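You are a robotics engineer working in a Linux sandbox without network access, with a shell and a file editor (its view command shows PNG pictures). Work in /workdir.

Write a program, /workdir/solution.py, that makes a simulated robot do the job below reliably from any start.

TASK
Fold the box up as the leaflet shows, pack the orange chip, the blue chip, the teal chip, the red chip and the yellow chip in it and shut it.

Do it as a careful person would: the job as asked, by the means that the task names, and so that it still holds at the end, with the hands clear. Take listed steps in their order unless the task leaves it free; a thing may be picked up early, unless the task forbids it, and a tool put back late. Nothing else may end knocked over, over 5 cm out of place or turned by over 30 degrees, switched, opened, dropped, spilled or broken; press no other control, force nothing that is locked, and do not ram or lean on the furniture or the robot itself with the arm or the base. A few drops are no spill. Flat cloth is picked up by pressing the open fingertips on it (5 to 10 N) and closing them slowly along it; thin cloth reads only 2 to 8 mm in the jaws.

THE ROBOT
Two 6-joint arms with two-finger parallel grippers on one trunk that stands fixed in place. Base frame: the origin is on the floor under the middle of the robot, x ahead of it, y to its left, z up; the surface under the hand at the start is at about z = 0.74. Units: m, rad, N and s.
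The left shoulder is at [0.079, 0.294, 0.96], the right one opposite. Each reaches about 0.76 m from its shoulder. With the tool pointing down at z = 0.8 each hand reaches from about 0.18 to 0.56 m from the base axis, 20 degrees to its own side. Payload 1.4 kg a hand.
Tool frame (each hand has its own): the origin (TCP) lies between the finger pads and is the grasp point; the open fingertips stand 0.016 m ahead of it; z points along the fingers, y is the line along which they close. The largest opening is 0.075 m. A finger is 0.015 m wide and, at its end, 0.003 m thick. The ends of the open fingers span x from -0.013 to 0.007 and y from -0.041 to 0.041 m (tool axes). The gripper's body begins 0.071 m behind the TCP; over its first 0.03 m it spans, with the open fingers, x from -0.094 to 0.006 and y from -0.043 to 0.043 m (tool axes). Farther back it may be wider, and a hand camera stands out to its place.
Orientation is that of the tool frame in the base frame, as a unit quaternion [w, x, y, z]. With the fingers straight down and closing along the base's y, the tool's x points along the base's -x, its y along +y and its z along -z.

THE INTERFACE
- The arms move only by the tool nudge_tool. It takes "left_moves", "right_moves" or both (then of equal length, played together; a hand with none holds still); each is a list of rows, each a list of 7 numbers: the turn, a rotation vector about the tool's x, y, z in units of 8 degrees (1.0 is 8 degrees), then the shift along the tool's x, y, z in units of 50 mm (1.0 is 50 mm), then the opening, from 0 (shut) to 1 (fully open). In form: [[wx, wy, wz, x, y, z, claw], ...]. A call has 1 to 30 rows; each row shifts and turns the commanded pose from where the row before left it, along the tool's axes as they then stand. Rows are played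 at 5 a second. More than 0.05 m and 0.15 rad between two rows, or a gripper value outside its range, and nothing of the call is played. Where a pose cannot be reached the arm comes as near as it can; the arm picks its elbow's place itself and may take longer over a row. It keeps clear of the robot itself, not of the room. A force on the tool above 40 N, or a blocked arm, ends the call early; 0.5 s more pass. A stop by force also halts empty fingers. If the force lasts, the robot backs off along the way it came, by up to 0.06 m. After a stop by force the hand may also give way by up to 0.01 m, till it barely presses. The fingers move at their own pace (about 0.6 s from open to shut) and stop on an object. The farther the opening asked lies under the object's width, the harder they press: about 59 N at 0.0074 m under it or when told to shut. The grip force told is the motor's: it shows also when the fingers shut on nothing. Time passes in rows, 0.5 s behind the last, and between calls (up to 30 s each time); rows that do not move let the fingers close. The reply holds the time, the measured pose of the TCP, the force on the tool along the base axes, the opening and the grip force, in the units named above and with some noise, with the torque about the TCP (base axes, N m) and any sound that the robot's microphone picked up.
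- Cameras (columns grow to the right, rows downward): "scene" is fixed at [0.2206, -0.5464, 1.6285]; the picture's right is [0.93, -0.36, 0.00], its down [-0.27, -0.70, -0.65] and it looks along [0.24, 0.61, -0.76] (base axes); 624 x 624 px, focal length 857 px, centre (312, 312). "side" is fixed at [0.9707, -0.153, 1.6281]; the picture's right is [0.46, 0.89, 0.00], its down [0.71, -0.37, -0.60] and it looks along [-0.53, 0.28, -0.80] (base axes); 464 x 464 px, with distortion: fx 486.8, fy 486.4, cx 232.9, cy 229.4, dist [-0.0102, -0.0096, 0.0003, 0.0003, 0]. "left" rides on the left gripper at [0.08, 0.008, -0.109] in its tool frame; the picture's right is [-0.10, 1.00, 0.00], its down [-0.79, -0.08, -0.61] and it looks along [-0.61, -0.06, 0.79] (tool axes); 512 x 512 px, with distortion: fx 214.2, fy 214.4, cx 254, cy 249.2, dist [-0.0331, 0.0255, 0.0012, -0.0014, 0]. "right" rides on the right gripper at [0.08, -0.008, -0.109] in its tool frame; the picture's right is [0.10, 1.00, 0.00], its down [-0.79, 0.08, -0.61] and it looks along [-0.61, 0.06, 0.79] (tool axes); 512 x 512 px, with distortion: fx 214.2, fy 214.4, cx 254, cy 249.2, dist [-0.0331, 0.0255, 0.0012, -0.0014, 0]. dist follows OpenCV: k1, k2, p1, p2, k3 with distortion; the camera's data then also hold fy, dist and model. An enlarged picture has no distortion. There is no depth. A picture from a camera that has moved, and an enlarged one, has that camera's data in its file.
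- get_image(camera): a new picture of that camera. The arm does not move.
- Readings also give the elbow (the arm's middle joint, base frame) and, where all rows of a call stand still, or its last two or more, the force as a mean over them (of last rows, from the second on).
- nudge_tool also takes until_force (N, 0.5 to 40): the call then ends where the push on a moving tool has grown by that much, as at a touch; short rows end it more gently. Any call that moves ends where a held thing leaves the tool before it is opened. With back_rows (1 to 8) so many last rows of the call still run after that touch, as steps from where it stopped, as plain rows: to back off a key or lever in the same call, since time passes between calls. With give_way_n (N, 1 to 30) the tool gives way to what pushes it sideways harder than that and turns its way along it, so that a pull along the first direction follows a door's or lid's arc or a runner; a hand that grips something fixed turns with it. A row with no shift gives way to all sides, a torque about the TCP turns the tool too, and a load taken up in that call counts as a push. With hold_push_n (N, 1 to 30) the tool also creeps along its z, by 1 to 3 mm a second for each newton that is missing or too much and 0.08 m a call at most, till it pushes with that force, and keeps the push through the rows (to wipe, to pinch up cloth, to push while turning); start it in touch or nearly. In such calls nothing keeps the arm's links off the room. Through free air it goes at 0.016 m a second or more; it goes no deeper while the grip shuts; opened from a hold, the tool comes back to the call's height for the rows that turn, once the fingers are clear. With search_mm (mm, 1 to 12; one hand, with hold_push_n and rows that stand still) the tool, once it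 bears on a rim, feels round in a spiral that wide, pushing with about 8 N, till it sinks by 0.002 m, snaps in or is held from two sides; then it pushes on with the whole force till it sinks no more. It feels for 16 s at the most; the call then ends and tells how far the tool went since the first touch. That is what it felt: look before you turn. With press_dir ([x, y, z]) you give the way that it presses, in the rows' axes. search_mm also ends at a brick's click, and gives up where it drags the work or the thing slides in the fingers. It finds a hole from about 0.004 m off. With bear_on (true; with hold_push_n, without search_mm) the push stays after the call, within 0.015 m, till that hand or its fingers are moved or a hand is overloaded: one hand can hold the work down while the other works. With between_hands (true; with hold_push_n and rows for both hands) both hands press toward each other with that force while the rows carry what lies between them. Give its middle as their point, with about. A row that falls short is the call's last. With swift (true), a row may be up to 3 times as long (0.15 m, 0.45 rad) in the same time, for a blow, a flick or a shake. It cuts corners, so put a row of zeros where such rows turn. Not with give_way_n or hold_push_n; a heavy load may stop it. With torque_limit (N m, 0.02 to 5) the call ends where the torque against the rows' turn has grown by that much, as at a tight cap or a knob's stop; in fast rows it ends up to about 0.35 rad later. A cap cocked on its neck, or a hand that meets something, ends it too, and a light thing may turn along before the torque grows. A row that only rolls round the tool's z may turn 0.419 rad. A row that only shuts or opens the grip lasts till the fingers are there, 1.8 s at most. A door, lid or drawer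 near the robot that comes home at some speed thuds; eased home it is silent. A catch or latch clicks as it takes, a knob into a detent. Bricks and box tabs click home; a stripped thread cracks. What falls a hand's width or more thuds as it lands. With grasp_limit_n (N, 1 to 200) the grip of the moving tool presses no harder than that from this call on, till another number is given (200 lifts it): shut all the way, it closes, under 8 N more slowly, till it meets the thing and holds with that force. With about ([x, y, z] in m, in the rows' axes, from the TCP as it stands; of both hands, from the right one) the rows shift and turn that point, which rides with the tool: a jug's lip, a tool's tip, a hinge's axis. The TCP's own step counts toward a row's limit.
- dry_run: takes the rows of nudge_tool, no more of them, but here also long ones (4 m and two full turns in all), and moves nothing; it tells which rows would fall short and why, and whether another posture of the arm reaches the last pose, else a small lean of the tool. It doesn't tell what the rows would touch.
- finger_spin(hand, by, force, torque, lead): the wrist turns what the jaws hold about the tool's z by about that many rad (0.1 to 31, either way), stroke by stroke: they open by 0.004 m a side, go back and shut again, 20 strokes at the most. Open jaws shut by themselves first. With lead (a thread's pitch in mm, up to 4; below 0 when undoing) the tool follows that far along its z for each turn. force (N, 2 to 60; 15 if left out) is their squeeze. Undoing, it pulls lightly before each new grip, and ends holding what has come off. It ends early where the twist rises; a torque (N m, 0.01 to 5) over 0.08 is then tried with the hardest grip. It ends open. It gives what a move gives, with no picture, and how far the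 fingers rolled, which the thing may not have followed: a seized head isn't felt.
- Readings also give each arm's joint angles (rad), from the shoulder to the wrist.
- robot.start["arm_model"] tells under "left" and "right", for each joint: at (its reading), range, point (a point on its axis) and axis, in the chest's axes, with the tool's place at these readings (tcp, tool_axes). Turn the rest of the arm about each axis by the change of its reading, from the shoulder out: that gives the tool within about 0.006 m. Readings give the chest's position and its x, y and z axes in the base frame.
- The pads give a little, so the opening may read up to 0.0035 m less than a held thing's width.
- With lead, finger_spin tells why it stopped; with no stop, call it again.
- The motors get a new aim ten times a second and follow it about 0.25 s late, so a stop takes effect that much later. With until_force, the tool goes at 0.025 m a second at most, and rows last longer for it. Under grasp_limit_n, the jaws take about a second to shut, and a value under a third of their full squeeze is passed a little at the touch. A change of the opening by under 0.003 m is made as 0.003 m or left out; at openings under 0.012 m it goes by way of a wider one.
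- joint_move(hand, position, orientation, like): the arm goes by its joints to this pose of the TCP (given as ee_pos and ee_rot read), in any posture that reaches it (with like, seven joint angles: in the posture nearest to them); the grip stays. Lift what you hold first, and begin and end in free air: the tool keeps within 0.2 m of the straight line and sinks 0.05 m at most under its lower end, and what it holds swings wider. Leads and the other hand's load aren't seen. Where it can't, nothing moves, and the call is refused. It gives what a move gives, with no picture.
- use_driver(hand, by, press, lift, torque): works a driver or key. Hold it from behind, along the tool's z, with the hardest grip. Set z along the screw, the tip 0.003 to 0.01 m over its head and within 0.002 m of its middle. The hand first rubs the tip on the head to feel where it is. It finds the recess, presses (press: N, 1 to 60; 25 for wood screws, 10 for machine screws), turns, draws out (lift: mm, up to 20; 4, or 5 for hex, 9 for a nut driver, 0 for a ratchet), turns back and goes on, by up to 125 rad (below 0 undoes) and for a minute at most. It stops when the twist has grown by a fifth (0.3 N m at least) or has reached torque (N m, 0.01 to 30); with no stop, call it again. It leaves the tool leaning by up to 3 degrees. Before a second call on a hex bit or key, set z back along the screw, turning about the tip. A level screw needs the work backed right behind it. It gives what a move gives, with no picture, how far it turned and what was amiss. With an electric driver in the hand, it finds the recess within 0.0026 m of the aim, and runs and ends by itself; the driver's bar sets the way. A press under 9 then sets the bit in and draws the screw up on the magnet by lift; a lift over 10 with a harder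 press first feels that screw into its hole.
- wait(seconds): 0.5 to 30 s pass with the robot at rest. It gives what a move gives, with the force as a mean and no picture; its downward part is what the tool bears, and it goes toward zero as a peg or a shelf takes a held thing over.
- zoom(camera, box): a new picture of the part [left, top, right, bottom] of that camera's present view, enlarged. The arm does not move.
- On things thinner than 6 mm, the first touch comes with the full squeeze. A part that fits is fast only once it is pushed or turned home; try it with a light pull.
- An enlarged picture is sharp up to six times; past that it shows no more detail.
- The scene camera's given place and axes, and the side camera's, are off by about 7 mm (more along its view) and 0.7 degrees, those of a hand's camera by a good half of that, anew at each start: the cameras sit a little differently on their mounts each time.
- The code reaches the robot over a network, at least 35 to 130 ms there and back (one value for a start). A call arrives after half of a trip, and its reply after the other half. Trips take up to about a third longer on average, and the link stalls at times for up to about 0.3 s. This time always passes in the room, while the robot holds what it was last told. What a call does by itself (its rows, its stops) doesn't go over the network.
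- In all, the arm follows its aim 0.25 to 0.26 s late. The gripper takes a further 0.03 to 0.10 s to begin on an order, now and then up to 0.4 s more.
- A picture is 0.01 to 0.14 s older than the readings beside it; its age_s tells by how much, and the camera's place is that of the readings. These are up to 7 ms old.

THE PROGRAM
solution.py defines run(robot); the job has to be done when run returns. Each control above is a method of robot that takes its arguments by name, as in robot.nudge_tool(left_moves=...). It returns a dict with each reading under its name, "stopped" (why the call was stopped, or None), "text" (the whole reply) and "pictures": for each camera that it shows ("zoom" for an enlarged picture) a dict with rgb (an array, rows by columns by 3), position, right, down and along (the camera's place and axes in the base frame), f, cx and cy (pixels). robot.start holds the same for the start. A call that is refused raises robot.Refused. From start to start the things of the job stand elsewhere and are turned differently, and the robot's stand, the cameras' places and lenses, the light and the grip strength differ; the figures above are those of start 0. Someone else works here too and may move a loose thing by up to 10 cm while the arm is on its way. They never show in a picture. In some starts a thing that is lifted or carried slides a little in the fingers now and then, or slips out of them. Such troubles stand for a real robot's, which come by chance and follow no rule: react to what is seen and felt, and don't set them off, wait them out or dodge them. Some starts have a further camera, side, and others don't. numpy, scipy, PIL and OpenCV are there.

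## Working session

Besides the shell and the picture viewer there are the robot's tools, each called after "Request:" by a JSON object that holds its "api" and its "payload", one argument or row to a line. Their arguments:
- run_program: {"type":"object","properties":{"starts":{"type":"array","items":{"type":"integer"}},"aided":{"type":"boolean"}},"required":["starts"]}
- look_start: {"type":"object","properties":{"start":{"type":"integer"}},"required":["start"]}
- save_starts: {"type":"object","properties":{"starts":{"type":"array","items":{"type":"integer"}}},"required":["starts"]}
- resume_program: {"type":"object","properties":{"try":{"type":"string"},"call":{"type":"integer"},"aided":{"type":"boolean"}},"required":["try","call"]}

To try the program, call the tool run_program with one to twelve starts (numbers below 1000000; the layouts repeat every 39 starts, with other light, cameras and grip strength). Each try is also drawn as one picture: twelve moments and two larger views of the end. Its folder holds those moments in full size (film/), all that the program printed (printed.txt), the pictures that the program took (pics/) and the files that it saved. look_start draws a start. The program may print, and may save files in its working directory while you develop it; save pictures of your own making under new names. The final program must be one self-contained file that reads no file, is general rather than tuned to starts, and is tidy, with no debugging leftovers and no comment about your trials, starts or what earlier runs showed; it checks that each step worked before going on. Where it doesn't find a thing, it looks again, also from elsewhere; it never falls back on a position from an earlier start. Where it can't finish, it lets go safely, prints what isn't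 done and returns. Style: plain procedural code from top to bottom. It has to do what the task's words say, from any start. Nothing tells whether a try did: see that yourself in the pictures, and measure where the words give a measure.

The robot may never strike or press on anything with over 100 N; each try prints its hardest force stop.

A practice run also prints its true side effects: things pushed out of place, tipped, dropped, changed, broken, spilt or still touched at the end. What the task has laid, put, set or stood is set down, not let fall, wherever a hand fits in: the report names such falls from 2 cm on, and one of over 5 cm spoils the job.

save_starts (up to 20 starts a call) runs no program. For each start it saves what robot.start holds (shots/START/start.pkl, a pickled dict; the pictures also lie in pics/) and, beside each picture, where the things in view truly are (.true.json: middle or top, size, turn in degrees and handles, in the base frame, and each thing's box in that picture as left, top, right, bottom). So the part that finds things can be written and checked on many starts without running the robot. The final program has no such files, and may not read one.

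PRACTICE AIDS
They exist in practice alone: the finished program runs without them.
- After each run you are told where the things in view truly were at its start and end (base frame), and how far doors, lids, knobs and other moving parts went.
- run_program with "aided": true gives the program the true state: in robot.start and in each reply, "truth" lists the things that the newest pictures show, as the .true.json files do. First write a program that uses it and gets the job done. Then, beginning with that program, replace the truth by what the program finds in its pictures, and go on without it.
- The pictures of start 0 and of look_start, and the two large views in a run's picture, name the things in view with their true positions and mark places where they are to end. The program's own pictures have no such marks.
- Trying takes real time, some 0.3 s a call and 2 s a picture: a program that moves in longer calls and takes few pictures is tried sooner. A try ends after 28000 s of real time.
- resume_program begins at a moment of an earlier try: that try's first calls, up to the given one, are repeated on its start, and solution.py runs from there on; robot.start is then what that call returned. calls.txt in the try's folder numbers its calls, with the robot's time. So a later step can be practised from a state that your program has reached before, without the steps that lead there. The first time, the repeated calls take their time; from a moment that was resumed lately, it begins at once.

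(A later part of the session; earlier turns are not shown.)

Request:
{"api": "run_program", "payload": {
  "starts": [57,58,59,60,61,62,63,64,65,67,68,53],
  "aided": true
}}

```text
start 57: the program ran to its end; ended at 1598 s after 898 calls; force stops 1, the hardest at 40 N; side effects: none; picture: runs/112_start57/film.png
truly, at the start (base frame, m): box middle [0.498, 0.163, 0.741], turned 22.0 degrees; orange chip middle [0.365, -0.093, 0.757], turned -81.0 degrees; box inside top [0.497, 0.165, 0.743], turned 22.0 degrees; blue chip middle [0.419, -0.178, 0.757], turned -86.0 degrees; teal chip middle [0.453, -0.083, 0.757], turned -84.0 degrees; red chip middle [0.506, -0.168, 0.757], turned -80.0 degrees; yellow chip middle [0.54, -0.074, 0.757], turned -87.0 degrees; chip board middle [0.458, -0.128, 0.744], turned -84.0 degrees; box left side middle [0.388, 0.118, 0.741], turned to 0.0 degrees (shut 90.0, open 0.0); box left back ear middle [0.353, 0.203, 0.741], turned to 0.0 degrees (shut 90.0, open 0.0); box left front ear middle [0.424, 0.031, 0.741], turned to -0.0 degrees (shut 90.0, open 0.0); box left lid wing middle [0.329, 0.29, 0.741], turned to 0.0 degrees (shut 90.0, open 0.0); box back wall middle [0.463, 0.248, 0.741], turned to -0.0 degrees (shut 90.0, open 0.0); box inner wall middle [0.552, 0.031, 0.741], turned to 0.0 degrees (shut 90.0, open 0.0); box wall top middle [0.543, 0.055, 0.741], turned to -0.0 degrees (shut 90.0, open 0.0); box front wall middle [0.533, 0.079, 0.741], turned to -0.0 degrees (shut 90.0, open 0.0)
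truly, at the end (base frame, m): box middle [0.36, 0.223, 0.741], turned 22.0 degrees; orange chip middle [0.365, -0.093, 0.757], turned -81.0 degrees; box inside top [0.36, 0.224, 0.743], turned 22.0 degrees; blue chip middle [0.419, -0.178, 0.757], turned -86.0 degrees; teal chip middle [0.453, -0.083, 0.757], turned -84.0 degrees; red chip middle [0.506, -0.168, 0.757], turned -80.0 degrees; yellow chip middle [0.54, -0.074, 0.757], turned -87.0 degrees; box lid flap middle [0.263, 0.464, 0.742], turned to 0.0 degrees (shut 90.0, open 0.0); box right lid wing middle [0.393, 0.431, 0.742], turned to 0.2 degrees (shut 90.0, open 0.0); box lid middle [0.294, 0.388, 0.742], turned to -0.0 degrees (shut 90.0, open 0.0); box right back ear middle [0.403, 0.314, 0.766], turned to 82.7 degrees (shut 90.0, open 0.0); yellow cloth middle [0.561, -0.309, 0.757], its own corners [[0.549, -0.327, 0.754], [0.437, -0.305, 0.749], [0.601, -0.249, 0.741], [0.676, -0.355, 0.741]], 28% lying open; chip board middle [0.458, -0.128, 0.744], turned -84.0 degrees; box back wall middle [0.326, 0.308, 0.742], turned to 0.0 degrees (shut 90.0, open 0.0); box left lid wing middle [0.192, 0.35, 0.742], turned to 0.1 degrees (shut 90.0, open 0.0); box left back ear middle [0.267, 0.258, 0.766], turned to 85.4 degrees (shut 90.0, open 0.0)
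truly, parts that move: box left side turns from 90 (shut) to 0 (open) degrees: 0 at the start, 0 to 135.8 on the way, 84.8 at the end; box left back ear turns from 90 (shut) to 0 (open) degrees: 0 at the start, -2.8 to 145 on the way, 85.4 at the end; box left front ear turns from 90 (shut) to 0 (open) degrees: -0 at the start, -2.8 to 141.7 on the way, 83.6 at the end; box left lid wing turns from 90 (shut) to 0 (open) degrees: 0 at the start, 0 to 0.2 on the way, 0.1 at the end; box back wall turns from 90 (shut) to 0 (open) degrees: -0 at the start, -0.7 to 0.8 on the way, 0 at the end; box inner wall turns from 90 (shut) to 0 (open) degrees: 0 at the start, -0.1 to 118.1 on the way, 63.7 at the end; box wall top turns from 90 (shut) to 0 (open) degrees: -0 at the start, -0 to 98.2 on the way, 50.9 at the end; box front wall turns from 90 (shut) to 0 (open) degrees: -0 at the start, -0.1 to 93.1 on the way, 51.8 at the end
Stopped: the front wall does not stay wrapped. Not done: fold the front wall, crease the wings and the flap, raise the back wall, put the box ready, pack the orange chip, pack the blue chip, pack the teal chip, pack the red chip, pack the yellow chip, shut the lid.

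start 58: the program ran to its end; ended at 1729 s after 943 calls; force stops 2, the hardest at 40 N; side effects: none; picture: runs/112_start58/film.png
truly, at the start (base frame, m): box middle [0.475, 0.147, 0.741], turned -33.0 degrees; orange chip middle [0.368, -0.144, 0.757], turned -85.0 degrees; box inside top [0.476, 0.148, 0.743], turned -33.0 degrees; blue chip middle [0.415, -0.233, 0.757], turned -90.0 degrees; teal chip middle [0.456, -0.141, 0.757], turned -88.0 degrees; red chip middle [0.503, -0.23, 0.757], turned -84.0 degrees; yellow chip middle [0.544, -0.138, 0.757], turned -91.0 degrees; box left front ear middle [0.324, 0.133, 0.741], turned to -0.0 degrees (shut 90.0, open 0.0); box wall top middle [0.411, 0.048, 0.741], turned to -0.0 degrees (shut 90.0, open 0.0); box inner wall middle [0.397, 0.027, 0.741], turned to 0.0 degrees (shut 90.0, open 0.0); box front wall middle [0.425, 0.07, 0.741], turned to -0.0 degrees (shut 90.0, open 0.0); box left side middle [0.375, 0.212, 0.741], turned to 0.0 degrees (shut 90.0, open 0.0); box left back ear middle [0.425, 0.288, 0.741], turned to 0.0 degrees (shut 90.0, open 0.0); chip board middle [0.458, -0.186, 0.744], turned -88.0 degrees; box right front ear middle [0.523, 0.003, 0.741], turned to -0.0 degrees (shut 90.0, open 0.0); box back wall middle [0.525, 0.224, 0.741], turned to -0.0 degrees (shut 90.0, open 0.0)
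truly, at the end (base frame, m): box middle [0.375, 0.191, 0.741], turned -22.0 degrees; orange chip middle [0.333, 0.246, 0.751], turned -24.0 degrees; box inside top [0.375, 0.192, 0.743], turned -22.0 degrees; blue chip middle [0.442, 0.201, 0.751], turned -22.0 degrees; teal chip middle [0.387, 0.222, 0.751], turned -21.0 degrees; red chip middle [0.335, 0.184, 0.751], turned -22.0 degrees; yellow chip middle [0.4, 0.158, 0.751], turned -24.0 degrees; chip board middle [0.458, -0.186, 0.744], turned -88.0 degrees; yellow cloth middle [0.561, -0.359, 0.757], its own corners [[0.549, -0.377, 0.754], [0.437, -0.355, 0.749], [0.601, -0.299, 0.741], [0.676, -0.405, 0.741]], 28% lying open; box left back ear middle [0.334, 0.279, 0.764], turned to 89.4 degrees (shut 90.0, open 0.0); box back wall middle [0.401, 0.256, 0.764], turned to 87.3 degrees (shut 90.0, open 0.0); box left lid wing middle [0.291, 0.231, 0.767], turned to 88.0 degrees (shut 90.0, open 0.0); box left side middle [0.285, 0.228, 0.764], turned to 89.7 degrees (shut 90.0, open 0.0); box lid middle [0.377, 0.197, 0.784], turned to 94.6 degrees (shut 90.0, open 0.0); box right back ear middle [0.465, 0.225, 0.764], turned to 89.4 degrees (shut 90.0, open 0.0); box left front ear middle [0.287, 0.156, 0.764], turned to 89.6 degrees (shut 90.0, open 0.0)
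truly, parts that move: box left front ear turns from 90 (shut) to 0 (open) degrees: -0 at the start, -10.5 to 142.2 on the way, 89.6 at the end; box wall top turns from 90 (shut) to 0 (open) degrees: -0 at the start, -0 to 114 on the way, 82 at the end; box inner wall turns from 90 (shut) to 0 (open) degrees: 0 at the start, 0 to 110 on the way, 97 at the end; box front wall turns from 90 (shut) to 0 (open) degrees: -0 at the start, -0.2 to 90.7 on the way, 89.4 at the end; box left side turns from 90 (shut) to 0 (open) degrees: 0 at the start, 0 to 139.5 on the way, 89.7 at the end; box left back ear turns from 90 (shut) to 0 (open) degrees: 0 at the start, -10.5 to 144.6 on the way, 89.4 at the end; box right front ear turns from 90 (shut) to 0 (open) degrees: -0 at the start, -13.2 to 137.9 on the way, 89.6 at the end; box back wall turns from 90 (shut) to 0 (open) degrees: -0 at the start, -0.3 to 90.6 on the way, 87.3 at the end
The box is folded, packed and shut.

start 59: the program ran to its end; ended at 1796 s after 970 calls; force stops 1, the hardest at 40 N; side effects: none; picture: runs/112_start59/film.png
truly, at the start (base frame, m): box middle [0.483, 0.223, 0.741], turned -28.0 degrees; orange chip middle [0.339, -0.041, 0.757], turned -80.0 degrees; box inside top [0.484, 0.225, 0.743], turned -28.0 degrees; blue chip middle [0.394, -0.125, 0.757], turned -85.0 degrees; teal chip middle [0.427, -0.031, 0.757], turned -83.0 degrees; red chip middle [0.481, -0.115, 0.757], turned -79.0 degrees; yellow chip middle [0.514, -0.02, 0.757], turned -86.0 degrees; box left front ear middle [0.334, 0.195, 0.741], turned to -0.0 degrees (shut 90.0, open 0.0); box inner wall middle [0.417, 0.096, 0.741], turned to 0.0 degrees (shut 90.0, open 0.0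); box left side middle [0.377, 0.278, 0.741], turned to 0.0 degrees (shut 90.0, open 0.0); box wall top middle [0.428, 0.119, 0.741], turned to -0.0 degrees (shut 90.0, open 0.0); box front wall middle [0.44, 0.142, 0.741], turned to -0.0 degrees (shut 90.0, open 0.0); chip board middle [0.432, -0.075, 0.744], turned -83.0 degrees; box left back ear middle [0.419, 0.359, 0.741], turned to 0.0 degrees (shut 90.0, open 0.0); box right front ear middle [0.545, 0.085, 0.741], turned to -0.0 degrees (shut 90.0, open 0.0); box back wall middle [0.525, 0.305, 0.741], turned to -0.0 degrees (shut 90.0, open 0.0)
truly, at the end (base frame, m): box middle [0.378, 0.193, 0.741], turned -24.0 degrees; orange chip middle [0.337, 0.246, 0.751], turned -115.0 degrees; box inside top [0.379, 0.194, 0.743], turned -24.0 degrees; blue chip middle [0.448, 0.201, 0.751], turned -20.0 degrees; teal chip middle [0.392, 0.223, 0.751], turned -23.0 degrees; red chip middle [0.34, 0.189, 0.751], turned -24.0 degrees; yellow chip middle [0.403, 0.158, 0.751], turned -24.0 degrees; yellow cloth middle [0.561, -0.259, 0.757], its own corners [[0.549, -0.277, 0.754], [0.437, -0.255, 0.749], [0.601, -0.199, 0.741], [0.677, -0.305, 0.741]], 28% lying open; box left back ear middle [0.34, 0.282, 0.764], turned to 89.4 degrees (shut 90.0, open 0.0); chip board middle [0.432, -0.075, 0.744], turned -83.0 degrees; box back wall middle [0.407, 0.257, 0.764], turned to 87.3 degrees (shut 90.0, open 0.0); blue work shorts middle [0.399, -0.569, 0.773], its own corners (two of the hem, then the upper outer ends) [[0.353, -0.559, 0.741], [0.362, -0.688, 0.741], [0.467, -0.687, 0.746], [0.492, -0.539, 0.742]], the middle of its top edge [0.419, -0.645, 0.741], 18% lying open; box left lid wing middle [0.296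, 0.235, 0.767], turned to 88.2 degrees (shut 90.0, open 0.0); box left side middle [0.29, 0.232, 0.764], turned to 89.7 degrees (shut 90.0, open 0.0); box lid middle [0.381, 0.199, 0.784], turned to 94.9 degrees (shut 90.0, open 0.0); box right back ear middle [0.47, 0.224, 0.764], turned to 89.4 degrees (shut 90.0, open 0.0)
truly, parts that move: box left front ear turns from 90 (shut) to 0 (open) degrees: -0 at the start, -9.2 to 139.3 on the way, 89.6 at the end; box inner wall turns from 90 (shut) to 0 (open) degrees: 0 at the start, -2.3 to 107.7 on the way, 93.6 at the end; box left side turns from 90 (shut) to 0 (open) degrees: 0 at the start, 0 to 138.9 on the way, 89.7 at the end; box wall top turns from 90 (shut) to 0 (open) degrees: -0 at the start, -0 to 129 on the way, 85.4 at the end; box front wall turns from 90 (shut) to 0 (open) degrees: -0 at the start, -0.3 to 90.7 on the way, 89.4 at the end; box left back ear turns from 90 (shut) to 0 (open) degrees: 0 at the start, -9.2 to 140.2 on the way, 89.4 at the end; box right front ear turns from 90 (shut) to 0 (open) degrees: -0 at the start, -10.3 to 135.6 on the way, 89.6 at the end; box back wall turns from 90 (shut) to 0 (open) degrees: -0 at the start, -0.8 to 90.5 on the way, 87.3 at the end
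The box is folded, packed and shut.

start 60: the program ran to its end; ended at 1633 s after 840 calls; force stops 1, the hardest at 40 N; side effects: none; picture: runs/112_start60/film.png
truly, at the start (base frame, m): box middle [0.373, 0.125, 0.741], turned 35.0 degrees; orange chip middle [0.225, -0.145, 0.757], turned -81.0 degrees; box inside top [0.372, 0.127, 0.743], turned 35.0 degrees; blue chip middle [0.279, -0.229, 0.757], turned -86.0 degrees; teal chip middle [0.312, -0.135, 0.757], turned -84.0 degrees; red chip middle [0.366, -0.219, 0.757], turned -80.0 degrees; yellow chip middle [0.4, -0.125, 0.757], turned -87.0 degrees; box left side middle [0.276, 0.057, 0.741], turned to 0.0 degrees (shut 90.0, open 0.0); chip board middle [0.317, -0.179, 0.744], turned -84.0 degrees; box left back ear middle [0.224, 0.131, 0.741], turned to 0.0 degrees (shut 90.0, open 0.0); box left front ear middle [0.331, -0.02, 0.741], turned to -0.0 degrees (shut 90.0, open 0.0); box back wall middle [0.32, 0.2, 0.741], turned to -0.0 degrees (shut 90.0, open 0.0); box front wall middle [0.426, 0.051, 0.741], turned to -0.0 degrees (shut 90.0, open 0.0); box left lid wing middle [0.18, 0.21, 0.741], turned to 0.0 degrees (shut 90.0, open 0.0); yellow cloth middle [0.461, -0.359, 0.757], its own corners [[0.449, -0.377, 0.754], [0.337, -0.355, 0.749], [0.501, -0.299, 0.741], [0.576, -0.405, 0.741]], 28% lying open; box wall top middle [0.441, 0.029, 0.741], turned to -0.0 degrees (shut 90.0, open 0.0)
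truly, at the end (base frame, m): box middle [0.377, 0.183, 0.741], turned -24.0 degrees; orange chip middle [0.225, -0.145, 0.757], turned -81.0 degrees; box inside top [0.378, 0.184, 0.743], turned -24.0 degrees; blue chip middle [0.279, -0.229, 0.757], turned -86.0 degrees; teal chip middle [0.312, -0.135, 0.757], turned -84.0 degrees; red chip middle [0.366, -0.219, 0.757], turned -80.0 degrees; yellow chip middle [0.4, -0.125, 0.757], turned -87.0 degrees; box left lid wing middle [0.356, 0.359, 0.819], turned to 90.3 degrees (shut 90.0, open 0.0); box lid flap middle [0.463, 0.374, 0.857], turned to 62.0 degrees (shut 90.0, open 0.0); yellow cloth middle [0.461, -0.359, 0.757], its own corners [[0.449, -0.377, 0.754], [0.337, -0.355, 0.749], [0.501, -0.299, 0.741], [0.576, -0.405, 0.741]], 28% lying open; chip board middle [0.317, -0.179, 0.744], turned -84.0 degrees; box lid middle [0.442, 0.328, 0.803], turned to -0.2 degrees (shut 90.0, open 0.0); box left back ear middle [0.34, 0.274, 0.764], turned to 84.7 degrees (shut 90.0, open 0.0); box right lid wing middle [0.522, 0.284, 0.818], turned to 93.3 degrees (shut 90.0, open 0.0); box back wall middle [0.413, 0.263, 0.754], turned to 34.4 degrees (shut 90.0, open 0.0); box left side middle [0.289, 0.223, 0.764], turned to 88.9 degrees (shut 90.0, open 0.0)
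truly, parts that move: box left side turns from 90 (shut) to 0 (open) degrees: 0 at the start, 0 to 138.4 on the way, 88.9 at the end; box left back ear turns from 90 (shut) to 0 (open) degrees: 0 at the start, -8.3 to 142.9 on the way, 84.7 at the end; box left front ear turns from 90 (shut) to 0 (open) degrees: -0 at the start, -8.3 to 137.8 on the way, 89.6 at the end; box back wall turns from 90 (shut) to 0 (open) degrees: -0 at the start, -0.2 to 76.8 on the way, 34.4 at the end; box front wall turns from 90 (shut) to 0 (open) degrees: -0 at the start, -0.2 to 90.7 on the way, 89.4 at the end; box left lid wing turns from 90 (shut) to 0 (open) degrees: 0 at the start, 0 to 151.1 on the way, 90.3 at the end; box wall top turns from 90 (shut) to 0 (open) degrees: -0 at the start, -0 to 119.5 on the way, 81.9 at the end; box lid turns from 90 (shut) to 0 (open) degrees: 0 at the start, -0.2 to 0.2 on the way, -0.2 at the end
Stopped: the orange chip is out of reach. Not done: pack the orange chip, pack the blue chip, pack the teal chip, pack the red chip, pack the yellow chip, shut the lid.

start 61: the program ran to its end; ended at 1624 s after 913 calls; force stops 1, the hardest at 40 N; side effects: none; picture: runs/112_start61/film.png
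truly, at the start (base frame, m): box middle [0.437, 0.172, 0.741], turned -66.0 degrees; orange chip middle [0.663, -0.286, 0.757], turned 66.0 degrees; box inside top [0.438, 0.173, 0.743], turned -66.0 degrees; blue chip middle [0.664, -0.186, 0.757], turned 61.0 degrees; teal chip middle [0.585, -0.246, 0.757], turned 63.0 degrees; red chip middle [0.586, -0.146, 0.757], turned 67.0 degrees; yellow chip middle [0.506, -0.207, 0.757], turned 60.0 degrees; box inner wall middle [0.306, 0.114, 0.741], turned to 0.0 degrees (shut 90.0, open 0.0); box wall top middle [0.329, 0.124, 0.741], turned to -0.0 degrees (shut 90.0, open 0.0); box front wall middle [0.353, 0.135, 0.741], turned to -0.0 degrees (shut 90.0, open 0.0); box right front ear middle [0.399, 0.025, 0.741], turned to -0.0 degrees (shut 90.0, open 0.0); box left front ear middle [0.302, 0.242, 0.741], turned to -0.0 degrees (shut 90.0, open 0.0); box right side middle [0.485, 0.063, 0.741], turned to 0.0 degrees (shut 90.0, open 0.0); box left side middle [0.388, 0.281, 0.741], turned to 0.0 degrees (shut 90.0, open 0.0); box back wall middle [0.52, 0.21, 0.741], turned to -0.0 degrees (shut 90.0, open 0.0); box right back ear middle [0.568, 0.101, 0.741], turned to 0.0 degrees (shut 90.0, open 0.0)
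truly, at the end (base frame, m): box middle [0.34, 0.234, 0.741], turned 23.0 degrees; orange chip middle [0.663, -0.286, 0.757], turned 66.0 degrees; box inside top [0.34, 0.236, 0.743], turned 23.0 degrees; blue chip middle [0.664, -0.186, 0.757], turned 61.0 degrees; teal chip middle [0.585, -0.246, 0.757], turned 63.0 degrees; red chip middle [0.586, -0.146, 0.757], turned 67.0 degrees; yellow chip middle [0.506, -0.207, 0.757], turned 60.0 degrees; box right lid wing middle [0.371, 0.443, 0.742], turned to 0.2 degrees (shut 90.0, open 0.0); box lid flap middle [0.24, 0.474, 0.742], turned to 0.0 degrees (shut 90.0, open 0.0); box lid middle [0.271, 0.399, 0.742], turned to 0.0 degrees (shut 90.0, open 0.0); box right back ear middle [0.381, 0.326, 0.765], turned to 83.8 degrees (shut 90.0, open 0.0); box back wall middle [0.305, 0.319, 0.741], turned to 0.0 degrees (shut 90.0, open 0.0); box left lid wing middle [0.17, 0.359, 0.742], turned to 0.1 degrees (shut 90.0, open 0.0); box left back ear middle [0.247, 0.269, 0.765], turned to 83.5 degrees (shut 90.0, open 0.0); box right side middle [0.431, 0.272, 0.764], turned to 86.8 degrees (shut 90.0, open 0.0); chip board middle [0.605, -0.206, 0.744], turned 63.0 degrees
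truly, parts that move: box inner wall turns from 90 (shut) to 0 (open) degrees: 0 at the start, -1.3 to 110.5 on the way, 57.2 at the end; box wall top turns from 90 (shut) to 0 (open) degrees: -0 at the start, -0.1 to 115.8 on the way, 59.1 at the end; box front wall turns from 90 (shut) to 0 (open) degrees: -0 at the start, -0.3 to 91.4 on the way, 52.9 at the end; box right front ear turns from 90 (shut) to 0 (open) degrees: -0 at the start, -12.2 to 137.6 on the way, 85 at the end; box left front ear turns from 90 (shut) to 0 (open) degrees: -0 at the start, -14.2 to 137.8 on the way, 85 at the end; box right side turns from 90 (shut) to 0 (open) degrees: 0 at the start, 0 to 140.3 on the way, 86.8 at the end; box left side turns from 90 (shut) to 0 (open) degrees: 0 at the start, 0 to 140.8 on the way, 86.8 at the end; box back wall turns from 90 (shut) to 0 (open) degrees: -0 at the start, -0.3 to 0.2 on the way, 0 at the end
Stopped: the front wall does not stay wrapped. Not done: fold the front wall, crease the wings and the flap, raise the back wall, put the box ready, pack the orange chip, pack the blue chip, pack the teal chip, pack the red chip, pack the yellow chip, shut the lid.

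start 62: the program ran to its end; ended at 1876 s after 983 calls; force stops 0; side effects: sb board was pushed out of place; blue chip was let fall 3 cm into its place; picture: runs/112_start62/film.png
truly, at the start (base frame, m): box middle [0.495, 0.35, 0.741], turned -95.0 degrees; orange chip middle [0.533, -0.023, 0.757], turned 70.0 degrees; box inside top [0.496, 0.35, 0.743], turned -95.0 degrees; blue chip middle [0.527, 0.077, 0.757], turned 65.0 degrees; teal chip middle [0.452, 0.011, 0.757], turned 67.0 degrees; red chip middle [0.446, 0.111, 0.757], turned 71.0 degrees; yellow chip middle [0.371, 0.044, 0.757], turned 64.0 degrees; box right front ear middle [0.39, 0.24, 0.741], turned to -0.0 degrees (shut 90.0, open 0.0); box inner wall middle [0.352, 0.363, 0.741], turned to 0.0 degrees (shut 90.0, open 0.0); box wall top middle [0.377, 0.36, 0.741], turned to -0.0 degrees (shut 90.0, open 0.0); box front wall middle [0.403, 0.358, 0.741], turned to -0.0 degrees (shut 90.0, open 0.0); chip board middle [0.469, 0.052, 0.744], turned 67.0 degrees; box right side middle [0.484, 0.231, 0.741], turned to 0.0 degrees (shut 90.0, open 0.0); box right back ear middle [0.575, 0.223, 0.741], turned to 0.0 degrees (shut 90.0, open 0.0); box left front ear middle [0.411, 0.477, 0.741], turned to -0.0 degrees (shut 90.0, open 0.0); box back wall middle [0.586, 0.342, 0.741], turned to -0.0 degrees (shut 90.0, open 0.0)
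truly, at the end (base frame, m): box middle [0.41, 0.314, 0.741], turned -16.0 degrees; orange chip middle [0.368, 0.319, 0.751], turned 77.0 degrees; box inside top [0.41, 0.316, 0.743], turned -16.0 degrees; blue chip middle [0.464, 0.187, 0.765], turned 41.0 degrees; teal chip middle [0.36, 0.106, 0.748], turned 68.0 degrees; red chip middle [0.396, 0.202, 0.748], turned 39.0 degrees; yellow chip middle [0.314, 0.124, 0.748], turned 68.0 degrees; box left lid wing middle [0.365, 0.488, 0.817], turned to 89.2 degrees (shut 90.0, open 0.0); box lid flap middle [0.47, 0.517, 0.854], turned to 65.4 degrees (shut 90.0, open 0.0); box lid middle [0.455, 0.468, 0.801], turned to -0.6 degrees (shut 90.0, open 0.0); box left back ear middle [0.36, 0.401, 0.764], turned to 83.3 degrees (shut 90.0, open 0.0); box back wall middle [0.435, 0.399, 0.754], turned to 33.7 degrees (shut 90.0, open 0.0); box left side middle [0.317, 0.342, 0.764], turned to 88.8 degrees (shut 90.0, open 0.0); box right lid wing middle [0.542, 0.435, 0.817], turned to 88.0 degrees (shut 90.0, open 0.0); box right back ear middle [0.498, 0.359, 0.764], turned to 85.0 degrees (shut 90.0, open 0.0); blue work shorts middle [0.449, -0.519, 0.773], its own corners (two of the hem, then the upper outer ends) [[0.403, -0.509, 0.741], [0.412, -0.638, 0.741], [0.516, -0.637, 0.746], [0.542, -0.489, 0.742]], the middle of its top edge [0.469, -0.595, 0.741], 18% lying open
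truly, parts that move: box right front ear turns from 90 (shut) to 0 (open) degrees: -0 at the start, -6.4 to 137.3 on the way, 89.6 at the end; box inner wall turns from 90 (shut) to 0 (open) degrees: 0 at the start, -1.5 to 112.6 on the way, 97.5 at the end; box wall top turns from 90 (shut) to 0 (open) degrees: -0 at the start, -0 to 118.1 on the way, 81.5 at the end; box front wall turns from 90 (shut) to 0 (open) degrees: -0 at the start, -0.2 to 90.7 on the way, 89.4 at the end; box right side turns from 90 (shut) to 0 (open) degrees: 0 at the start, 0 to 137.5 on the way, 88.9 at the end; box right back ear turns from 90 (shut) to 0 (open) degrees: 0 at the start, -6.3 to 143.7 on the way, 85 at the end; box left front ear turns from 90 (shut) to 0 (open) degrees: -0 at the start, -9.8 to 139.7 on the way, 89.6 at the end; box back wall turns from 90 (shut) to 0 (open) degrees: -0 at the start, -0.5 to 78.2 on the way, 33.7 at the end
Stopped: the blue chip is not to be seen. Not done: pack the blue chip, pack the teal chip, pack the red chip, pack the yellow chip, shut the lid.

start 63: the program ran to its end; ended at 1679 s after 906 calls; force stops 0; side effects: none; picture: runs/112_start63/film.png
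truly, at the start (base frame, m): box middle [0.495, 0.149, 0.741], turned -34.0 degrees; orange chip middle [0.427, -0.115, 0.757], turned -93.0 degrees; box inside top [0.496, 0.15, 0.743], turned -34.0 degrees; blue chip middle [0.461, -0.209, 0.757], turned -98.0 degrees; teal chip middle [0.514, -0.124, 0.757], turned -96.0 degrees; red chip middle [0.549, -0.218, 0.757], turned -92.0 degrees; yellow chip middle [0.602, -0.133, 0.757], turned -99.0 degrees; box left front ear middle [0.344, 0.137, 0.741], turned to -0.0 degrees (shut 90.0, open 0.0); box inner wall middle [0.415, 0.03, 0.741], turned to 0.0 degrees (shut 90.0, open 0.0); box wall top middle [0.429, 0.051, 0.741], turned to -0.0 degrees (shut 90.0, open 0.0); box front wall middle [0.444, 0.073, 0.741], turned to -0.0 degrees (shut 90.0, open 0.0); box left side middle [0.396, 0.215, 0.741], turned to 0.0 degrees (shut 90.0, open 0.0); chip board middle [0.51, -0.169, 0.744], turned -96.0 degrees; box left back ear middle [0.447, 0.291, 0.741], turned to 0.0 degrees (shut 90.0, open 0.0); box right front ear middle [0.541, 0.004, 0.741], turned to -0.0 degrees (shut 90.0, open 0.0); box back wall middle [0.546, 0.225, 0.741], turned to -0.0 degrees (shut 90.0, open 0.0)
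truly, at the end (base frame, m): box middle [0.381, 0.192, 0.741], turned -24.0 degrees; orange chip middle [0.341, 0.25, 0.751], turned -28.0 degrees; box inside top [0.381, 0.194, 0.743], turned -24.0 degrees; blue chip middle [0.45, 0.199, 0.751], turned -22.0 degrees; teal chip middle [0.396, 0.222, 0.751], turned -24.0 degrees; red chip middle [0.344, 0.189, 0.751], turned -25.0 degrees; yellow chip middle [0.406, 0.158, 0.751], turned -25.0 degrees; chip board middle [0.51, -0.169, 0.744], turned -96.0 degrees; box left back ear middle [0.342, 0.281, 0.764], turned to 89.4 degrees (shut 90.0, open 0.0); yellow cloth middle [0.611, -0.359, 0.757], its own corners [[0.599, -0.377, 0.754], [0.487, -0.355, 0.749], [0.651, -0.299, 0.741], [0.726, -0.405, 0.741]], 28% lying open; box back wall middle [0.409, 0.256, 0.764], turned to 87.3 degrees (shut 90.0, open 0.0); box left lid wing middle [0.298, 0.234, 0.767], turned to 88.4 degrees (shut 90.0, open 0.0); box left side middle [0.292, 0.231, 0.764], turned to 89.7 degrees (shut 90.0, open 0.0); box lid middle [0.383, 0.198, 0.784], turned to 94.8 degrees (shut 90.0, open 0.0); box right back ear middle [0.472, 0.223, 0.764], turned to 89.4 degrees (shut 90.0, open 0.0); box left front ear middle [0.292, 0.16, 0.764], turned to 89.6 degrees (shut 90.0, open 0.0)
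truly, parts that move: box left front ear turns from 90 (shut) to 0 (open) degrees: -0 at the start, -14.6 to 136.3 on the way, 89.6 at the end; box inner wall turns from 90 (shut) to 0 (open) degrees: 0 at the start, -1.3 to 110.5 on the way, 97.5 at the end; box wall top turns from 90 (shut) to 0 (open) degrees: -0 at the start, -0.1 to 111.2 on the way, 81.5 at the end; box front wall turns from 90 (shut) to 0 (open) degrees: -0 at the start, -0.2 to 90.6 on the way, 89.4 at the end; box left side turns from 90 (shut) to 0 (open) degrees: 0 at the start, 0 to 141.4 on the way, 89.7 at the end; box left back ear turns from 90 (shut) to 0 (open) degrees: 0 at the start, -14.6 to 139.3 on the way, 89.4 at the end; box right front ear turns from 90 (shut) to 0 (open) degrees: -0 at the start, -9.1 to 133.8 on the way, 89.6 at the end; box back wall turns from 90 (shut) to 0 (open) degrees: -0 at the start, -0.3 to 90.6 on the way, 87.3 at the end
The box is folded, packed and shut.

start 64: the program ran to its end; ended at 1628 s after 932 calls; force stops 3, the hardest at 44 N; side effects: none; picture: runs/112_start64/film.png
truly, at the start (base frame, m): box middle [0.389, 0.245, 0.741], turned -50.0 degrees; orange chip middle [0.562, -0.063, 0.757], turned 110.0 degrees; box inside top [0.39, 0.246, 0.743], turned -50.0 degrees; blue chip middle [0.493, 0.009, 0.757], turned 105.0 degrees; teal chip middle [0.478, -0.09, 0.757], turned 107.0 degrees; red chip middle [0.409, -0.017, 0.757], turned 111.0 degrees; yellow chip middle [0.394, -0.116, 0.757], turned 104.0 degrees; box wall top middle [0.299, 0.169, 0.741], turned to -0.0 degrees (shut 90.0, open 0.0); box inner wall middle [0.28, 0.153, 0.741], turned to 0.0 degrees (shut 90.0, open 0.0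); box front wall middle [0.319, 0.186, 0.741], turned to -0.0 degrees (shut 90.0, open 0.0); blue work shorts middle [0.349, -0.569, 0.773], its own corners (two of the hem, then the upper outer ends) [[0.303, -0.559, 0.741], [0.312, -0.688, 0.741], [0.417, -0.687, 0.746], [0.442, -0.539, 0.742]], the middle of its top edge [0.369, -0.645, 0.741], 18% lying open; box left front ear middle [0.24, 0.275, 0.741], turned to -0.0 degrees (shut 90.0, open 0.0); box left side middle [0.312, 0.336, 0.741], turned to 0.0 degrees (shut 90.0, open 0.0); box right front ear middle [0.394, 0.094, 0.741], turned to -0.0 degrees (shut 90.0, open 0.0); box right side middle [0.466, 0.154, 0.741], turned to 0.0 degrees (shut 90.0, open 0.0); box back wall middle [0.459, 0.305, 0.741], turned to -0.0 degrees (shut 90.0, open 0.0)
truly, at the end (base frame, m): box middle [0.355, 0.233, 0.741], turned 22.0 degrees; orange chip middle [0.562, -0.063, 0.757], turned 110.0 degrees; box inside top [0.354, 0.234, 0.743], turned 22.0 degrees; blue chip middle [0.493, 0.009, 0.757], turned 105.0 degrees; teal chip middle [0.478, -0.09, 0.757], turned 107.0 degrees; red chip middle [0.409, -0.017, 0.757], turned 111.0 degrees; yellow chip middle [0.394, -0.116, 0.757], turned 104.0 degrees; box right lid wing middle [0.387, 0.442, 0.742], turned to 0.1 degrees (shut 90.0, open 0.0); box lid flap middle [0.256, 0.474, 0.742], turned to 0.0 degrees (shut 90.0, open 0.0); box lid middle [0.287, 0.398, 0.742], turned to -0.2 degrees (shut 90.0, open 0.0); yellow cloth middle [0.511, -0.259, 0.757], its own corners [[0.499, -0.277, 0.754], [0.387, -0.255, 0.749], [0.551, -0.199, 0.741], [0.627, -0.305, 0.741]], 28% lying open; box right back ear middle [0.396, 0.324, 0.766], turned to 84.0 degrees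 (shut 90.0, open 0.0); box back wall middle [0.32, 0.318, 0.742], turned to 0.2 degrees (shut 90.0, open 0.0); box left lid wing middle [0.185, 0.359, 0.742], turned to 0.1 degrees (shut 90.0, open 0.0); box left back ear middle [0.261, 0.27, 0.766], turned to 80.7 degrees (shut 90.0, open 0.0); blue work shorts middle [0.349, -0.569, 0.773], its own corners (two of the hem, then the upper outer ends) [[0.303, -0.559, 0.741], [0.312, -0.688, 0.741], [0.417, -0.687, 0.746], [0.442, -0.539, 0.742]], the middle of its top edge [0.369, -0.645, 0.741], 18% lying open
truly, parts that move: box wall top turns from 90 (shut) to 0 (open) degrees: -0 at the start, -0 to 125 on the way, 59.4 at the end; box inner wall turns from 90 (shut) to 0 (open) degrees: 0 at the start, -1.3 to 110.4 on the way, 55.2 at the end; box front wall turns from 90 (shut) to 0 (open) degrees: -0 at the start, -0.2 to 92.8 on the way, 53.4 at the end; box left front ear turns from 90 (shut) to 0 (open) degrees: -0 at the start, -8.8 to 135.2 on the way, 84.4 at the end; box left side turns from 90 (shut) to 0 (open) degrees: 0 at the start, 0 to 138.6 on the way, 85.9 at the end; box right front ear turns from 90 (shut) to 0 (open) degrees: -0 at the start, -6.2 to 137.9 on the way, 84.4 at the end; box right side turns from 90 (shut) to 0 (open) degrees: 0 at the start, 0 to 137.4 on the way, 85.9 at the end; box back wall turns from 90 (shut) to 0 (open) degrees: -0 at the start, -0.6 to 0.4 on the way, 0.2 at the end
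Stopped: the front wall does not stay wrapped. Not done: fold the front wall, crease the wings and the flap, raise the back wall, put the box ready, pack the orange chip, pack the blue chip, pack the teal chip, pack the red chip, pack the yellow chip, shut the lid.

start 65: the program ran to its end; ended at 985 s after 499 calls; force stops 0; side effects: none; picture: runs/112_start65/film.png
truly, at the start (base frame, m): box middle [0.46, 0.214, 0.741], turned -108.0 degrees; orange chip middle [0.461, 0.008, 0.757], turned -180.0 degrees; box inside top [0.462, 0.214, 0.743], turned -108.0 degrees; blue chip middle [0.369, -0.032, 0.757], turned 175.0 degrees; teal chip middle [0.457, -0.08, 0.757], turned 177.0 degrees; red chip middle [0.365, -0.12, 0.757], turned -179.0 degrees; yellow chip middle [0.453, -0.168, 0.757], turned 174.0 degrees; box wall top middle [0.348, 0.251, 0.741], turned to -0.0 degrees (shut 90.0, open 0.0); box front wall middle [0.373, 0.243, 0.741], turned to -0.0 degrees (shut 90.0, open 0.0); box inner wall middle [0.324, 0.259, 0.741], turned to 0.0 degrees (shut 90.0, open 0.0); box right front ear middle [0.334, 0.13, 0.741], turned to -0.0 degrees (shut 90.0, open 0.0); box right side middle [0.423, 0.101, 0.741], turned to 0.0 degrees (shut 90.0, open 0.0); chip board middle [0.412, -0.078, 0.744], turned 177.0 degrees; box left front ear middle [0.408, 0.357, 0.741], turned to -0.0 degrees (shut 90.0, open 0.0); box left side middle [0.497, 0.328, 0.741], turned to 0.0 degrees (shut 90.0, open 0.0); box back wall middle [0.547, 0.186, 0.741], turned to -0.0 degrees (shut 90.0, open 0.0)
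truly, at the end (base frame, m): box middle [0.34, 0.242, 0.741], turned 23.0 degrees; orange chip middle [0.461, 0.008, 0.757], turned -180.0 degrees; box inside top [0.34, 0.243, 0.743], turned 23.0 degrees; blue chip middle [0.369, -0.032, 0.757], turned 175.0 degrees; teal chip middle [0.457, -0.08, 0.757], turned 177.0 degrees; red chip middle [0.365, -0.12, 0.757], turned -179.0 degrees; yellow chip middle [0.453, -0.168, 0.757], turned 174.0 degrees; box right lid wing middle [0.371, 0.451, 0.742], turned to 0.2 degrees (shut 90.0, open 0.0); box lid flap middle [0.24, 0.482, 0.742], turned to 0.0 degrees (shut 90.0, open 0.0); box lid middle [0.272, 0.406, 0.742], turned to -0.0 degrees (shut 90.0, open 0.0); box right back ear middle [0.38, 0.333, 0.765], turned to 82.5 degrees (shut 90.0, open 0.0); box back wall middle [0.305, 0.326, 0.742], turned to 0.0 degrees (shut 90.0, open 0.0); box left lid wing middle [0.17, 0.367, 0.742], turned to 0.1 degrees (shut 90.0, open 0.0); chip board middle [0.412, -0.078, 0.744], turned 177.0 degrees; yellow cloth middle [0.611, -0.309, 0.757], its own corners [[0.599, -0.327, 0.754], [0.487, -0.305, 0.749], [0.651, -0.249, 0.741], [0.726, -0.355, 0.741]], 28% lying open; box left back ear middle [0.248, 0.276, 0.765], turned to 87.3 degrees (shut 90.0, open 0.0)
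truly, parts that move: box wall top turns from 90 (shut) to 0 (open) degrees: -0 at the start, -0 to 120.1 on the way, 70.5 at the end; box front wall turns from 90 (shut) to 0 (open) degrees: -0 at the start, -0.2 to 91 on the way, 89.4 at the end; box inner wall turns from 90 (shut) to 0 (open) degrees: 0 at the start, -1.4 to 109.9 on the way, 104.5 at the end; box right front ear turns from 90 (shut) to 0 (open) degrees: -0 at the start, -20.1 to 136.4 on the way, 89.5 at the end; box right side turns from 90 (shut) to 0 (open) degrees: 0 at the start, 0 to 143.2 on the way, 88.3 at the end; box left front ear turns from 90 (shut) to 0 (open) degrees: -0 at the start, -18.9 to 141.7 on the way, 89.5 at the end; box left side turns from 90 (shut) to 0 (open) degrees: 0 at the start, 0 to 142.7 on the way, 88.2 at the end; box back wall turns from 90 (shut) to 0 (open) degrees: -0 at the start, -0.6 to 0.5 on the way, 0 at the end
Stopped: the box is not to be seen. Not done: fold the front wall, crease the wings and the flap, raise the back wall, put the box ready, pack the orange chip, pack the blue chip, pack the teal chip, pack the red chip, pack the yellow chip, shut the lid.

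start 67: the program ran to its end; ended at 1799 s after 923 calls; force stops 3, the hardest at 40 N; side effects: none; picture: runs/112_start67/film.png
truly, at the start (base frame, m): box middle [0.434, 0.244, 0.741], turned 124.0 degrees; orange chip middle [0.313, -0.092, 0.757], turned -87.0 degrees; box inside top [0.433, 0.243, 0.743], turned 124.0 degrees; blue chip middle [0.357, -0.182, 0.757], turned -92.0 degrees; teal chip middle [0.401, -0.092, 0.757], turned -90.0 degrees; red chip middle [0.445, -0.182, 0.757], turned -86.0 degrees; yellow chip middle [0.489, -0.093, 0.757], turned -93.0 degrees; box lid middle [0.286, 0.145, 0.741], turned to 0.0 degrees (shut 90.0, open 0.0); box back wall middle [0.358, 0.193, 0.741], turned to -0.0 degrees (shut 90.0, open 0.0); box lid flap middle [0.217, 0.1, 0.741], turned to 0.0 degrees (shut 90.0, open 0.0); box left lid wing middle [0.344, 0.053, 0.741], turned to 0.0 degrees (shut 90.0, open 0.0); box right lid wing middle [0.223, 0.234, 0.741], turned to 0.0 degrees (shut 90.0, open 0.0); box left back ear middle [0.424, 0.094, 0.741], turned to 0.0 degrees (shut 90.0, open 0.0); box right back ear middle [0.293, 0.292, 0.741], turned to 0.0 degrees (shut 90.0, open 0.0); blue work shorts middle [0.349, -0.619, 0.773], its own corners (two of the hem, then the upper outer ends) [[0.304, -0.609, 0.741], [0.312, -0.738, 0.741], [0.417, -0.737, 0.746], [0.442, -0.589, 0.742]], the middle of its top edge [0.369, -0.695, 0.741], 18% lying open; box left side middle [0.5, 0.144, 0.741], turned to 0.0 degrees (shut 90.0, open 0.0)
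truly, at the end (base frame, m): box middle [0.383, 0.184, 0.741], turned -24.0 degrees; orange chip middle [0.341, 0.209, 0.751], turned -114.0 degrees; box inside top [0.384, 0.186, 0.743], turned -24.0 degrees; blue chip middle [0.453, 0.191, 0.751], turned -26.0 degrees; teal chip middle [0.401, 0.218, 0.751], turned -25.0 degrees; red chip middle [0.355, 0.193, 0.767], turned -24.0 degrees; yellow chip middle [0.41, 0.152, 0.751], turned -24.0 degrees; yellow cloth middle [0.512, -0.309, 0.757], its own corners [[0.499, -0.327, 0.754], [0.387, -0.305, 0.749], [0.551, -0.249, 0.741], [0.627, -0.355, 0.741]], 28% lying open; chip board middle [0.401, -0.137, 0.744], turned -90.0 degrees; box left back ear middle [0.345, 0.274, 0.764], turned to 89.5 degrees (shut 90.0, open 0.0); box back wall middle [0.412, 0.248, 0.764], turned to 87.4 degrees (shut 90.0, open 0.0); box left lid wing middle [0.301, 0.227, 0.766], turned to 88.4 degrees (shut 90.0, open 0.0); box left side middle [0.295, 0.224, 0.764], turned to 89.7 degrees (shut 90.0, open 0.0); blue work shorts middle [0.349, -0.619, 0.773], its own corners (two of the hem, then the upper outer ends) [[0.304, -0.609, 0.741], [0.312, -0.738, 0.741], [0.417, -0.737, 0.746], [0.442, -0.589, 0.742]], the middle of its top edge [0.369, -0.695, 0.741], 18% lying open; box lid middle [0.386, 0.191, 0.783], turned to 95.6 degrees (shut 90.0, open 0.0); box right back ear middle [0.475, 0.215, 0.764], turned to 89.4 degrees (shut 90.0, open 0.0)
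truly, parts that move: box lid turns from 90 (shut) to 0 (open) degrees: 0 at the start, -0.5 to 95.6 on the way, 95.6 at the end; box back wall turns from 90 (shut) to 0 (open) degrees: -0 at the start, -1.5 to 90.6 on the way, 87.4 at the end; box lid flap turns from 90 (shut) to 0 (open) degrees: 0 at the start, 0 to 103.9 on the way, 84 at the end; box left lid wing turns from 90 (shut) to 0 (open) degrees: 0 at the start, 0 to 154.9 on the way, 88.4 at the end; box right lid wing turns from 90 (shut) to 0 (open) degrees: 0 at the start, 0 to 147.7 on the way, 87.7 at the end; box left back ear turns from 90 (shut) to 0 (open) degrees: 0 at the start, -7.8 to 137.8 on the way, 89.5 at the end; box right back ear turns from 90 (shut) to 0 (open) degrees: 0 at the start, -4.7 to 136.1 on the way, 89.4 at the end; box left side turns from 90 (shut) to 0 (open) degrees: 0 at the start, 0 to 138.2 on the way, 89.7 at the end
The box is folded, packed and shut.

start 68: the program ran to its end; ended at 1854 s after 927 calls; force stops 2, the hardest at 40 N; side effects: none; picture: runs/112_start68/film.png
truly, at the start (base frame, m): box middle [0.383, 0.213, 0.741], turned 169.0 degrees; orange chip middle [0.279, -0.145, 0.757], turned -83.0 degrees; box inside top [0.383, 0.211, 0.743], turned 169.0 degrees; blue chip middle [0.329, -0.231, 0.757], turned -88.0 degrees; teal chip middle [0.367, -0.139, 0.757], turned -86.0 degrees; red chip middle [0.417, -0.225, 0.757], turned -82.0 degrees; yellow chip middle [0.455, -0.132, 0.757], turned -89.0 degrees; chip board middle [0.37, -0.183, 0.744], turned -86.0 degrees; box lid flap middle [0.332, -0.043, 0.741], turned to 0.0 degrees (shut 90.0, open 0.0); box right lid wing middle [0.241, 0.056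, 0.741], turned to 0.0 degrees (shut 90.0, open 0.0); box right back ear middle [0.249, 0.147, 0.741], turned to 0.0 degrees (shut 90.0, open 0.0); box lid middle [0.348, 0.038, 0.741], turned to 0.0 degrees (shut 90.0, open 0.0); box back wall middle [0.365, 0.123, 0.741], turned to -0.0 degrees (shut 90.0, open 0.0); box left lid wing middle [0.454, 0.014, 0.741], turned to 0.0 degrees (shut 90.0, open 0.0); box right side middle [0.266, 0.236, 0.741], turned to 0.0 degrees (shut 90.0, open 0.0); yellow cloth middle [0.511, -0.359, 0.757], its own corners [[0.499, -0.377, 0.754], [0.387, -0.355, 0.749], [0.551, -0.299, 0.741], [0.626, -0.405, 0.741]], 28% lying open
truly, at the end (base frame, m): box middle [0.368, 0.197, 0.741], turned -24.0 degrees; orange chip middle [0.331, 0.253, 0.751], turned -115.0 degrees; box inside top [0.369, 0.198, 0.743], turned -24.0 degrees; blue chip middle [0.439, 0.204, 0.751], turned -24.0 degrees; teal chip middle [0.384, 0.226, 0.751], turned -25.0 degrees; red chip middle [0.333, 0.19, 0.751], turned -23.0 degrees; yellow chip middle [0.395, 0.163, 0.751], turned -24.0 degrees; chip board middle [0.37, -0.183, 0.744], turned -86.0 degrees; yellow cloth middle [0.511, -0.359, 0.757], its own corners [[0.499, -0.377, 0.754], [0.387, -0.355, 0.749], [0.551, -0.299, 0.741], [0.626, -0.405, 0.741]], 28% lying open; box left back ear middle [0.33, 0.286, 0.764], turned to 89.4 degrees (shut 90.0, open 0.0); box back wall middle [0.397, 0.261, 0.764], turned to 87.3 degrees (shut 90.0, open 0.0); box left lid wing middle [0.285, 0.239, 0.768], turned to 87.6 degrees (shut 90.0, open 0.0); box left side middle [0.28, 0.236, 0.764], turned to 89.6 degrees (shut 90.0, open 0.0); box lid middle [0.371, 0.203, 0.784], turned to 94.5 degrees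 (shut 90.0, open 0.0); box right back ear middle [0.46, 0.228, 0.764], turned to 89.4 degrees (shut 90.0, open 0.0); box left front ear middle [0.279, 0.164, 0.764], turned to 89.6 degrees (shut 90.0, open 0.0)
truly, parts that move: box lid flap turns from 90 (shut) to 0 (open) degrees: 0 at the start, 0 to 109.6 on the way, 83.8 at the end; box right lid wing turns from 90 (shut) to 0 (open) degrees: 0 at the start, 0 to 155.7 on the way, 91.9 at the end; box right back ear turns from 90 (shut) to 0 (open) degrees: 0 at the start, -0.1 to 138.1 on the way, 89.4 at the end; box lid turns from 90 (shut) to 0 (open) degrees: 0 at the start, -0.2 to 94.5 on the way, 94.5 at the end; box back wall turns from 90 (shut) to 0 (open) degrees: -0 at the start, -0.3 to 90.5 on the way, 87.3 at the end; box left lid wing turns from 90 (shut) to 0 (open) degrees: 0 at the start, 0 to 150.3 on the way, 87.6 at the end; box right side turns from 90 (shut) to 0 (open) degrees: 0 at the start, 0 to 133.3 on the way, 88.9 at the end; box front wall turns from 90 (shut) to 0 (open) degrees: -0 at the start, -0.2 to 90.9 on the way, 89.4 at the end
The box is folded, packed and shut.

start 53: the program ran to its end; ended at 1978 s after 1005 calls; force stops 0; side effects: none; picture: runs/112_start53/film.png
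truly, at the start (base frame, m): box middle [0.336, 0.269, 0.741], turned -76.0 degrees; orange chip middle [0.272, 0.01, 0.757], turned -69.0 degrees; box inside top [0.338, 0.269, 0.743], turned -76.0 degrees; blue chip middle [0.342, -0.062, 0.757], turned -74.0 degrees; teal chip middle [0.356, 0.037, 0.757], turned -72.0 degrees; red chip middle [0.426, -0.035, 0.757], turned -68.0 degrees; yellow chip middle [0.44, 0.064, 0.757], turned -75.0 degrees; box right side middle [0.365, 0.153, 0.741], turned to 0.0 degrees (shut 90.0, open 0.0); box front wall middle [0.247, 0.247, 0.741], turned to -0.0 degrees (shut 90.0, open 0.0); box right front ear middle [0.273, 0.131, 0.741], turned to -0.0 degrees (shut 90.0, open 0.0); chip board middle [0.37, -0.006, 0.744], turned -72.0 degrees; box wall top middle [0.222, 0.24, 0.741], turned to -0.0 degrees (shut 90.0, open 0.0); box back wall middle [0.425, 0.291, 0.741], turned to -0.0 degrees (shut 90.0, open 0.0); box right back ear middle [0.453, 0.175, 0.741], turned to 0.0 degrees (shut 90.0, open 0.0); box inner wall middle [0.197, 0.234, 0.741], turned to 0.0 degrees (shut 90.0, open 0.0); box left side middle [0.308, 0.384, 0.741], turned to 0.0 degrees (shut 90.0, open 0.0)
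truly, at the end (base frame, m): box middle [0.384, 0.22, 0.741], turned -19.0 degrees; orange chip middle [0.341, 0.275, 0.751], turned -111.0 degrees; box inside top [0.385, 0.222, 0.743], turned -19.0 degrees; blue chip middle [0.452, 0.234, 0.751], turned -16.0 degrees; teal chip middle [0.395, 0.251, 0.751], turned -18.0 degrees; red chip middle [0.345, 0.207, 0.751], turned -21.0 degrees; yellow chip middle [0.411, 0.19, 0.751], turned -19.0 degrees; yellow cloth middle [0.461, -0.209, 0.757], its own corners [[0.449, -0.227, 0.754], [0.337, -0.205, 0.749], [0.501, -0.149, 0.741], [0.577, -0.255, 0.741]], 28% lying open; box left back ear middle [0.338, 0.306, 0.764], turned to 89.6 degrees (shut 90.0, open 0.0); blue work shorts middle [0.299, -0.519, 0.773], its own corners (two of the hem, then the upper outer ends) [[0.253, -0.509, 0.741], [0.262, -0.638, 0.741], [0.367, -0.637, 0.746], [0.392, -0.489, 0.742]], the middle of its top edge [0.319, -0.595, 0.741], 18% lying open; box back wall middle [0.407, 0.287, 0.764], turned to 87.5 degrees (shut 90.0, open 0.0); box left lid wing middle [0.298, 0.255, 0.766], turned to 87.6 degrees (shut 90.0, open 0.0); box left side middle [0.293, 0.251, 0.764], turned to 89.7 degrees (shut 90.0, open 0.0); box lid middle [0.386, 0.227, 0.783], turned to 95.4 degrees (shut 90.0, open 0.0); box right back ear middle [0.473, 0.26, 0.764], turned to 89.4 degrees (shut 90.0, open 0.0); chip board middle [0.37, -0.006, 0.744], turned -72.0 degrees
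truly, parts that move: box right side turns from 90 (shut) to 0 (open) degrees: 0 at the start, 0 to 141.9 on the way, 89.7 at the end; box front wall turns from 90 (shut) to 0 (open) degrees: -0 at the start, -0.2 to 91.7 on the way, 89.4 at the end; box right front ear turns from 90 (shut) to 0 (open) degrees: -0 at the start, -16.7 to 144 on the way, 89.6 at the end; box wall top turns from 90 (shut) to 0 (open) degrees: -0 at the start, -0 to 131.1 on the way, 86.7 at the end; box back wall turns from 90 (shut) to 0 (open) degrees: -0 at the start, -1.2 to 90.6 on the way, 87.5 at the end; box right back ear turns from 90 (shut) to 0 (open) degrees: 0 at the start, -16.7 to 137 on the way, 89.4 at the end; box inner wall turns from 90 (shut) to 0 (open) degrees: 0 at the start, -1 to 107.6 on the way, 92.4 at the end; box left side turns from 90 (shut) to 0 (open) degrees: 0 at the start, 0 to 137.8 on the way, 89.7 at the end
The box is folded, packed and shut.
```

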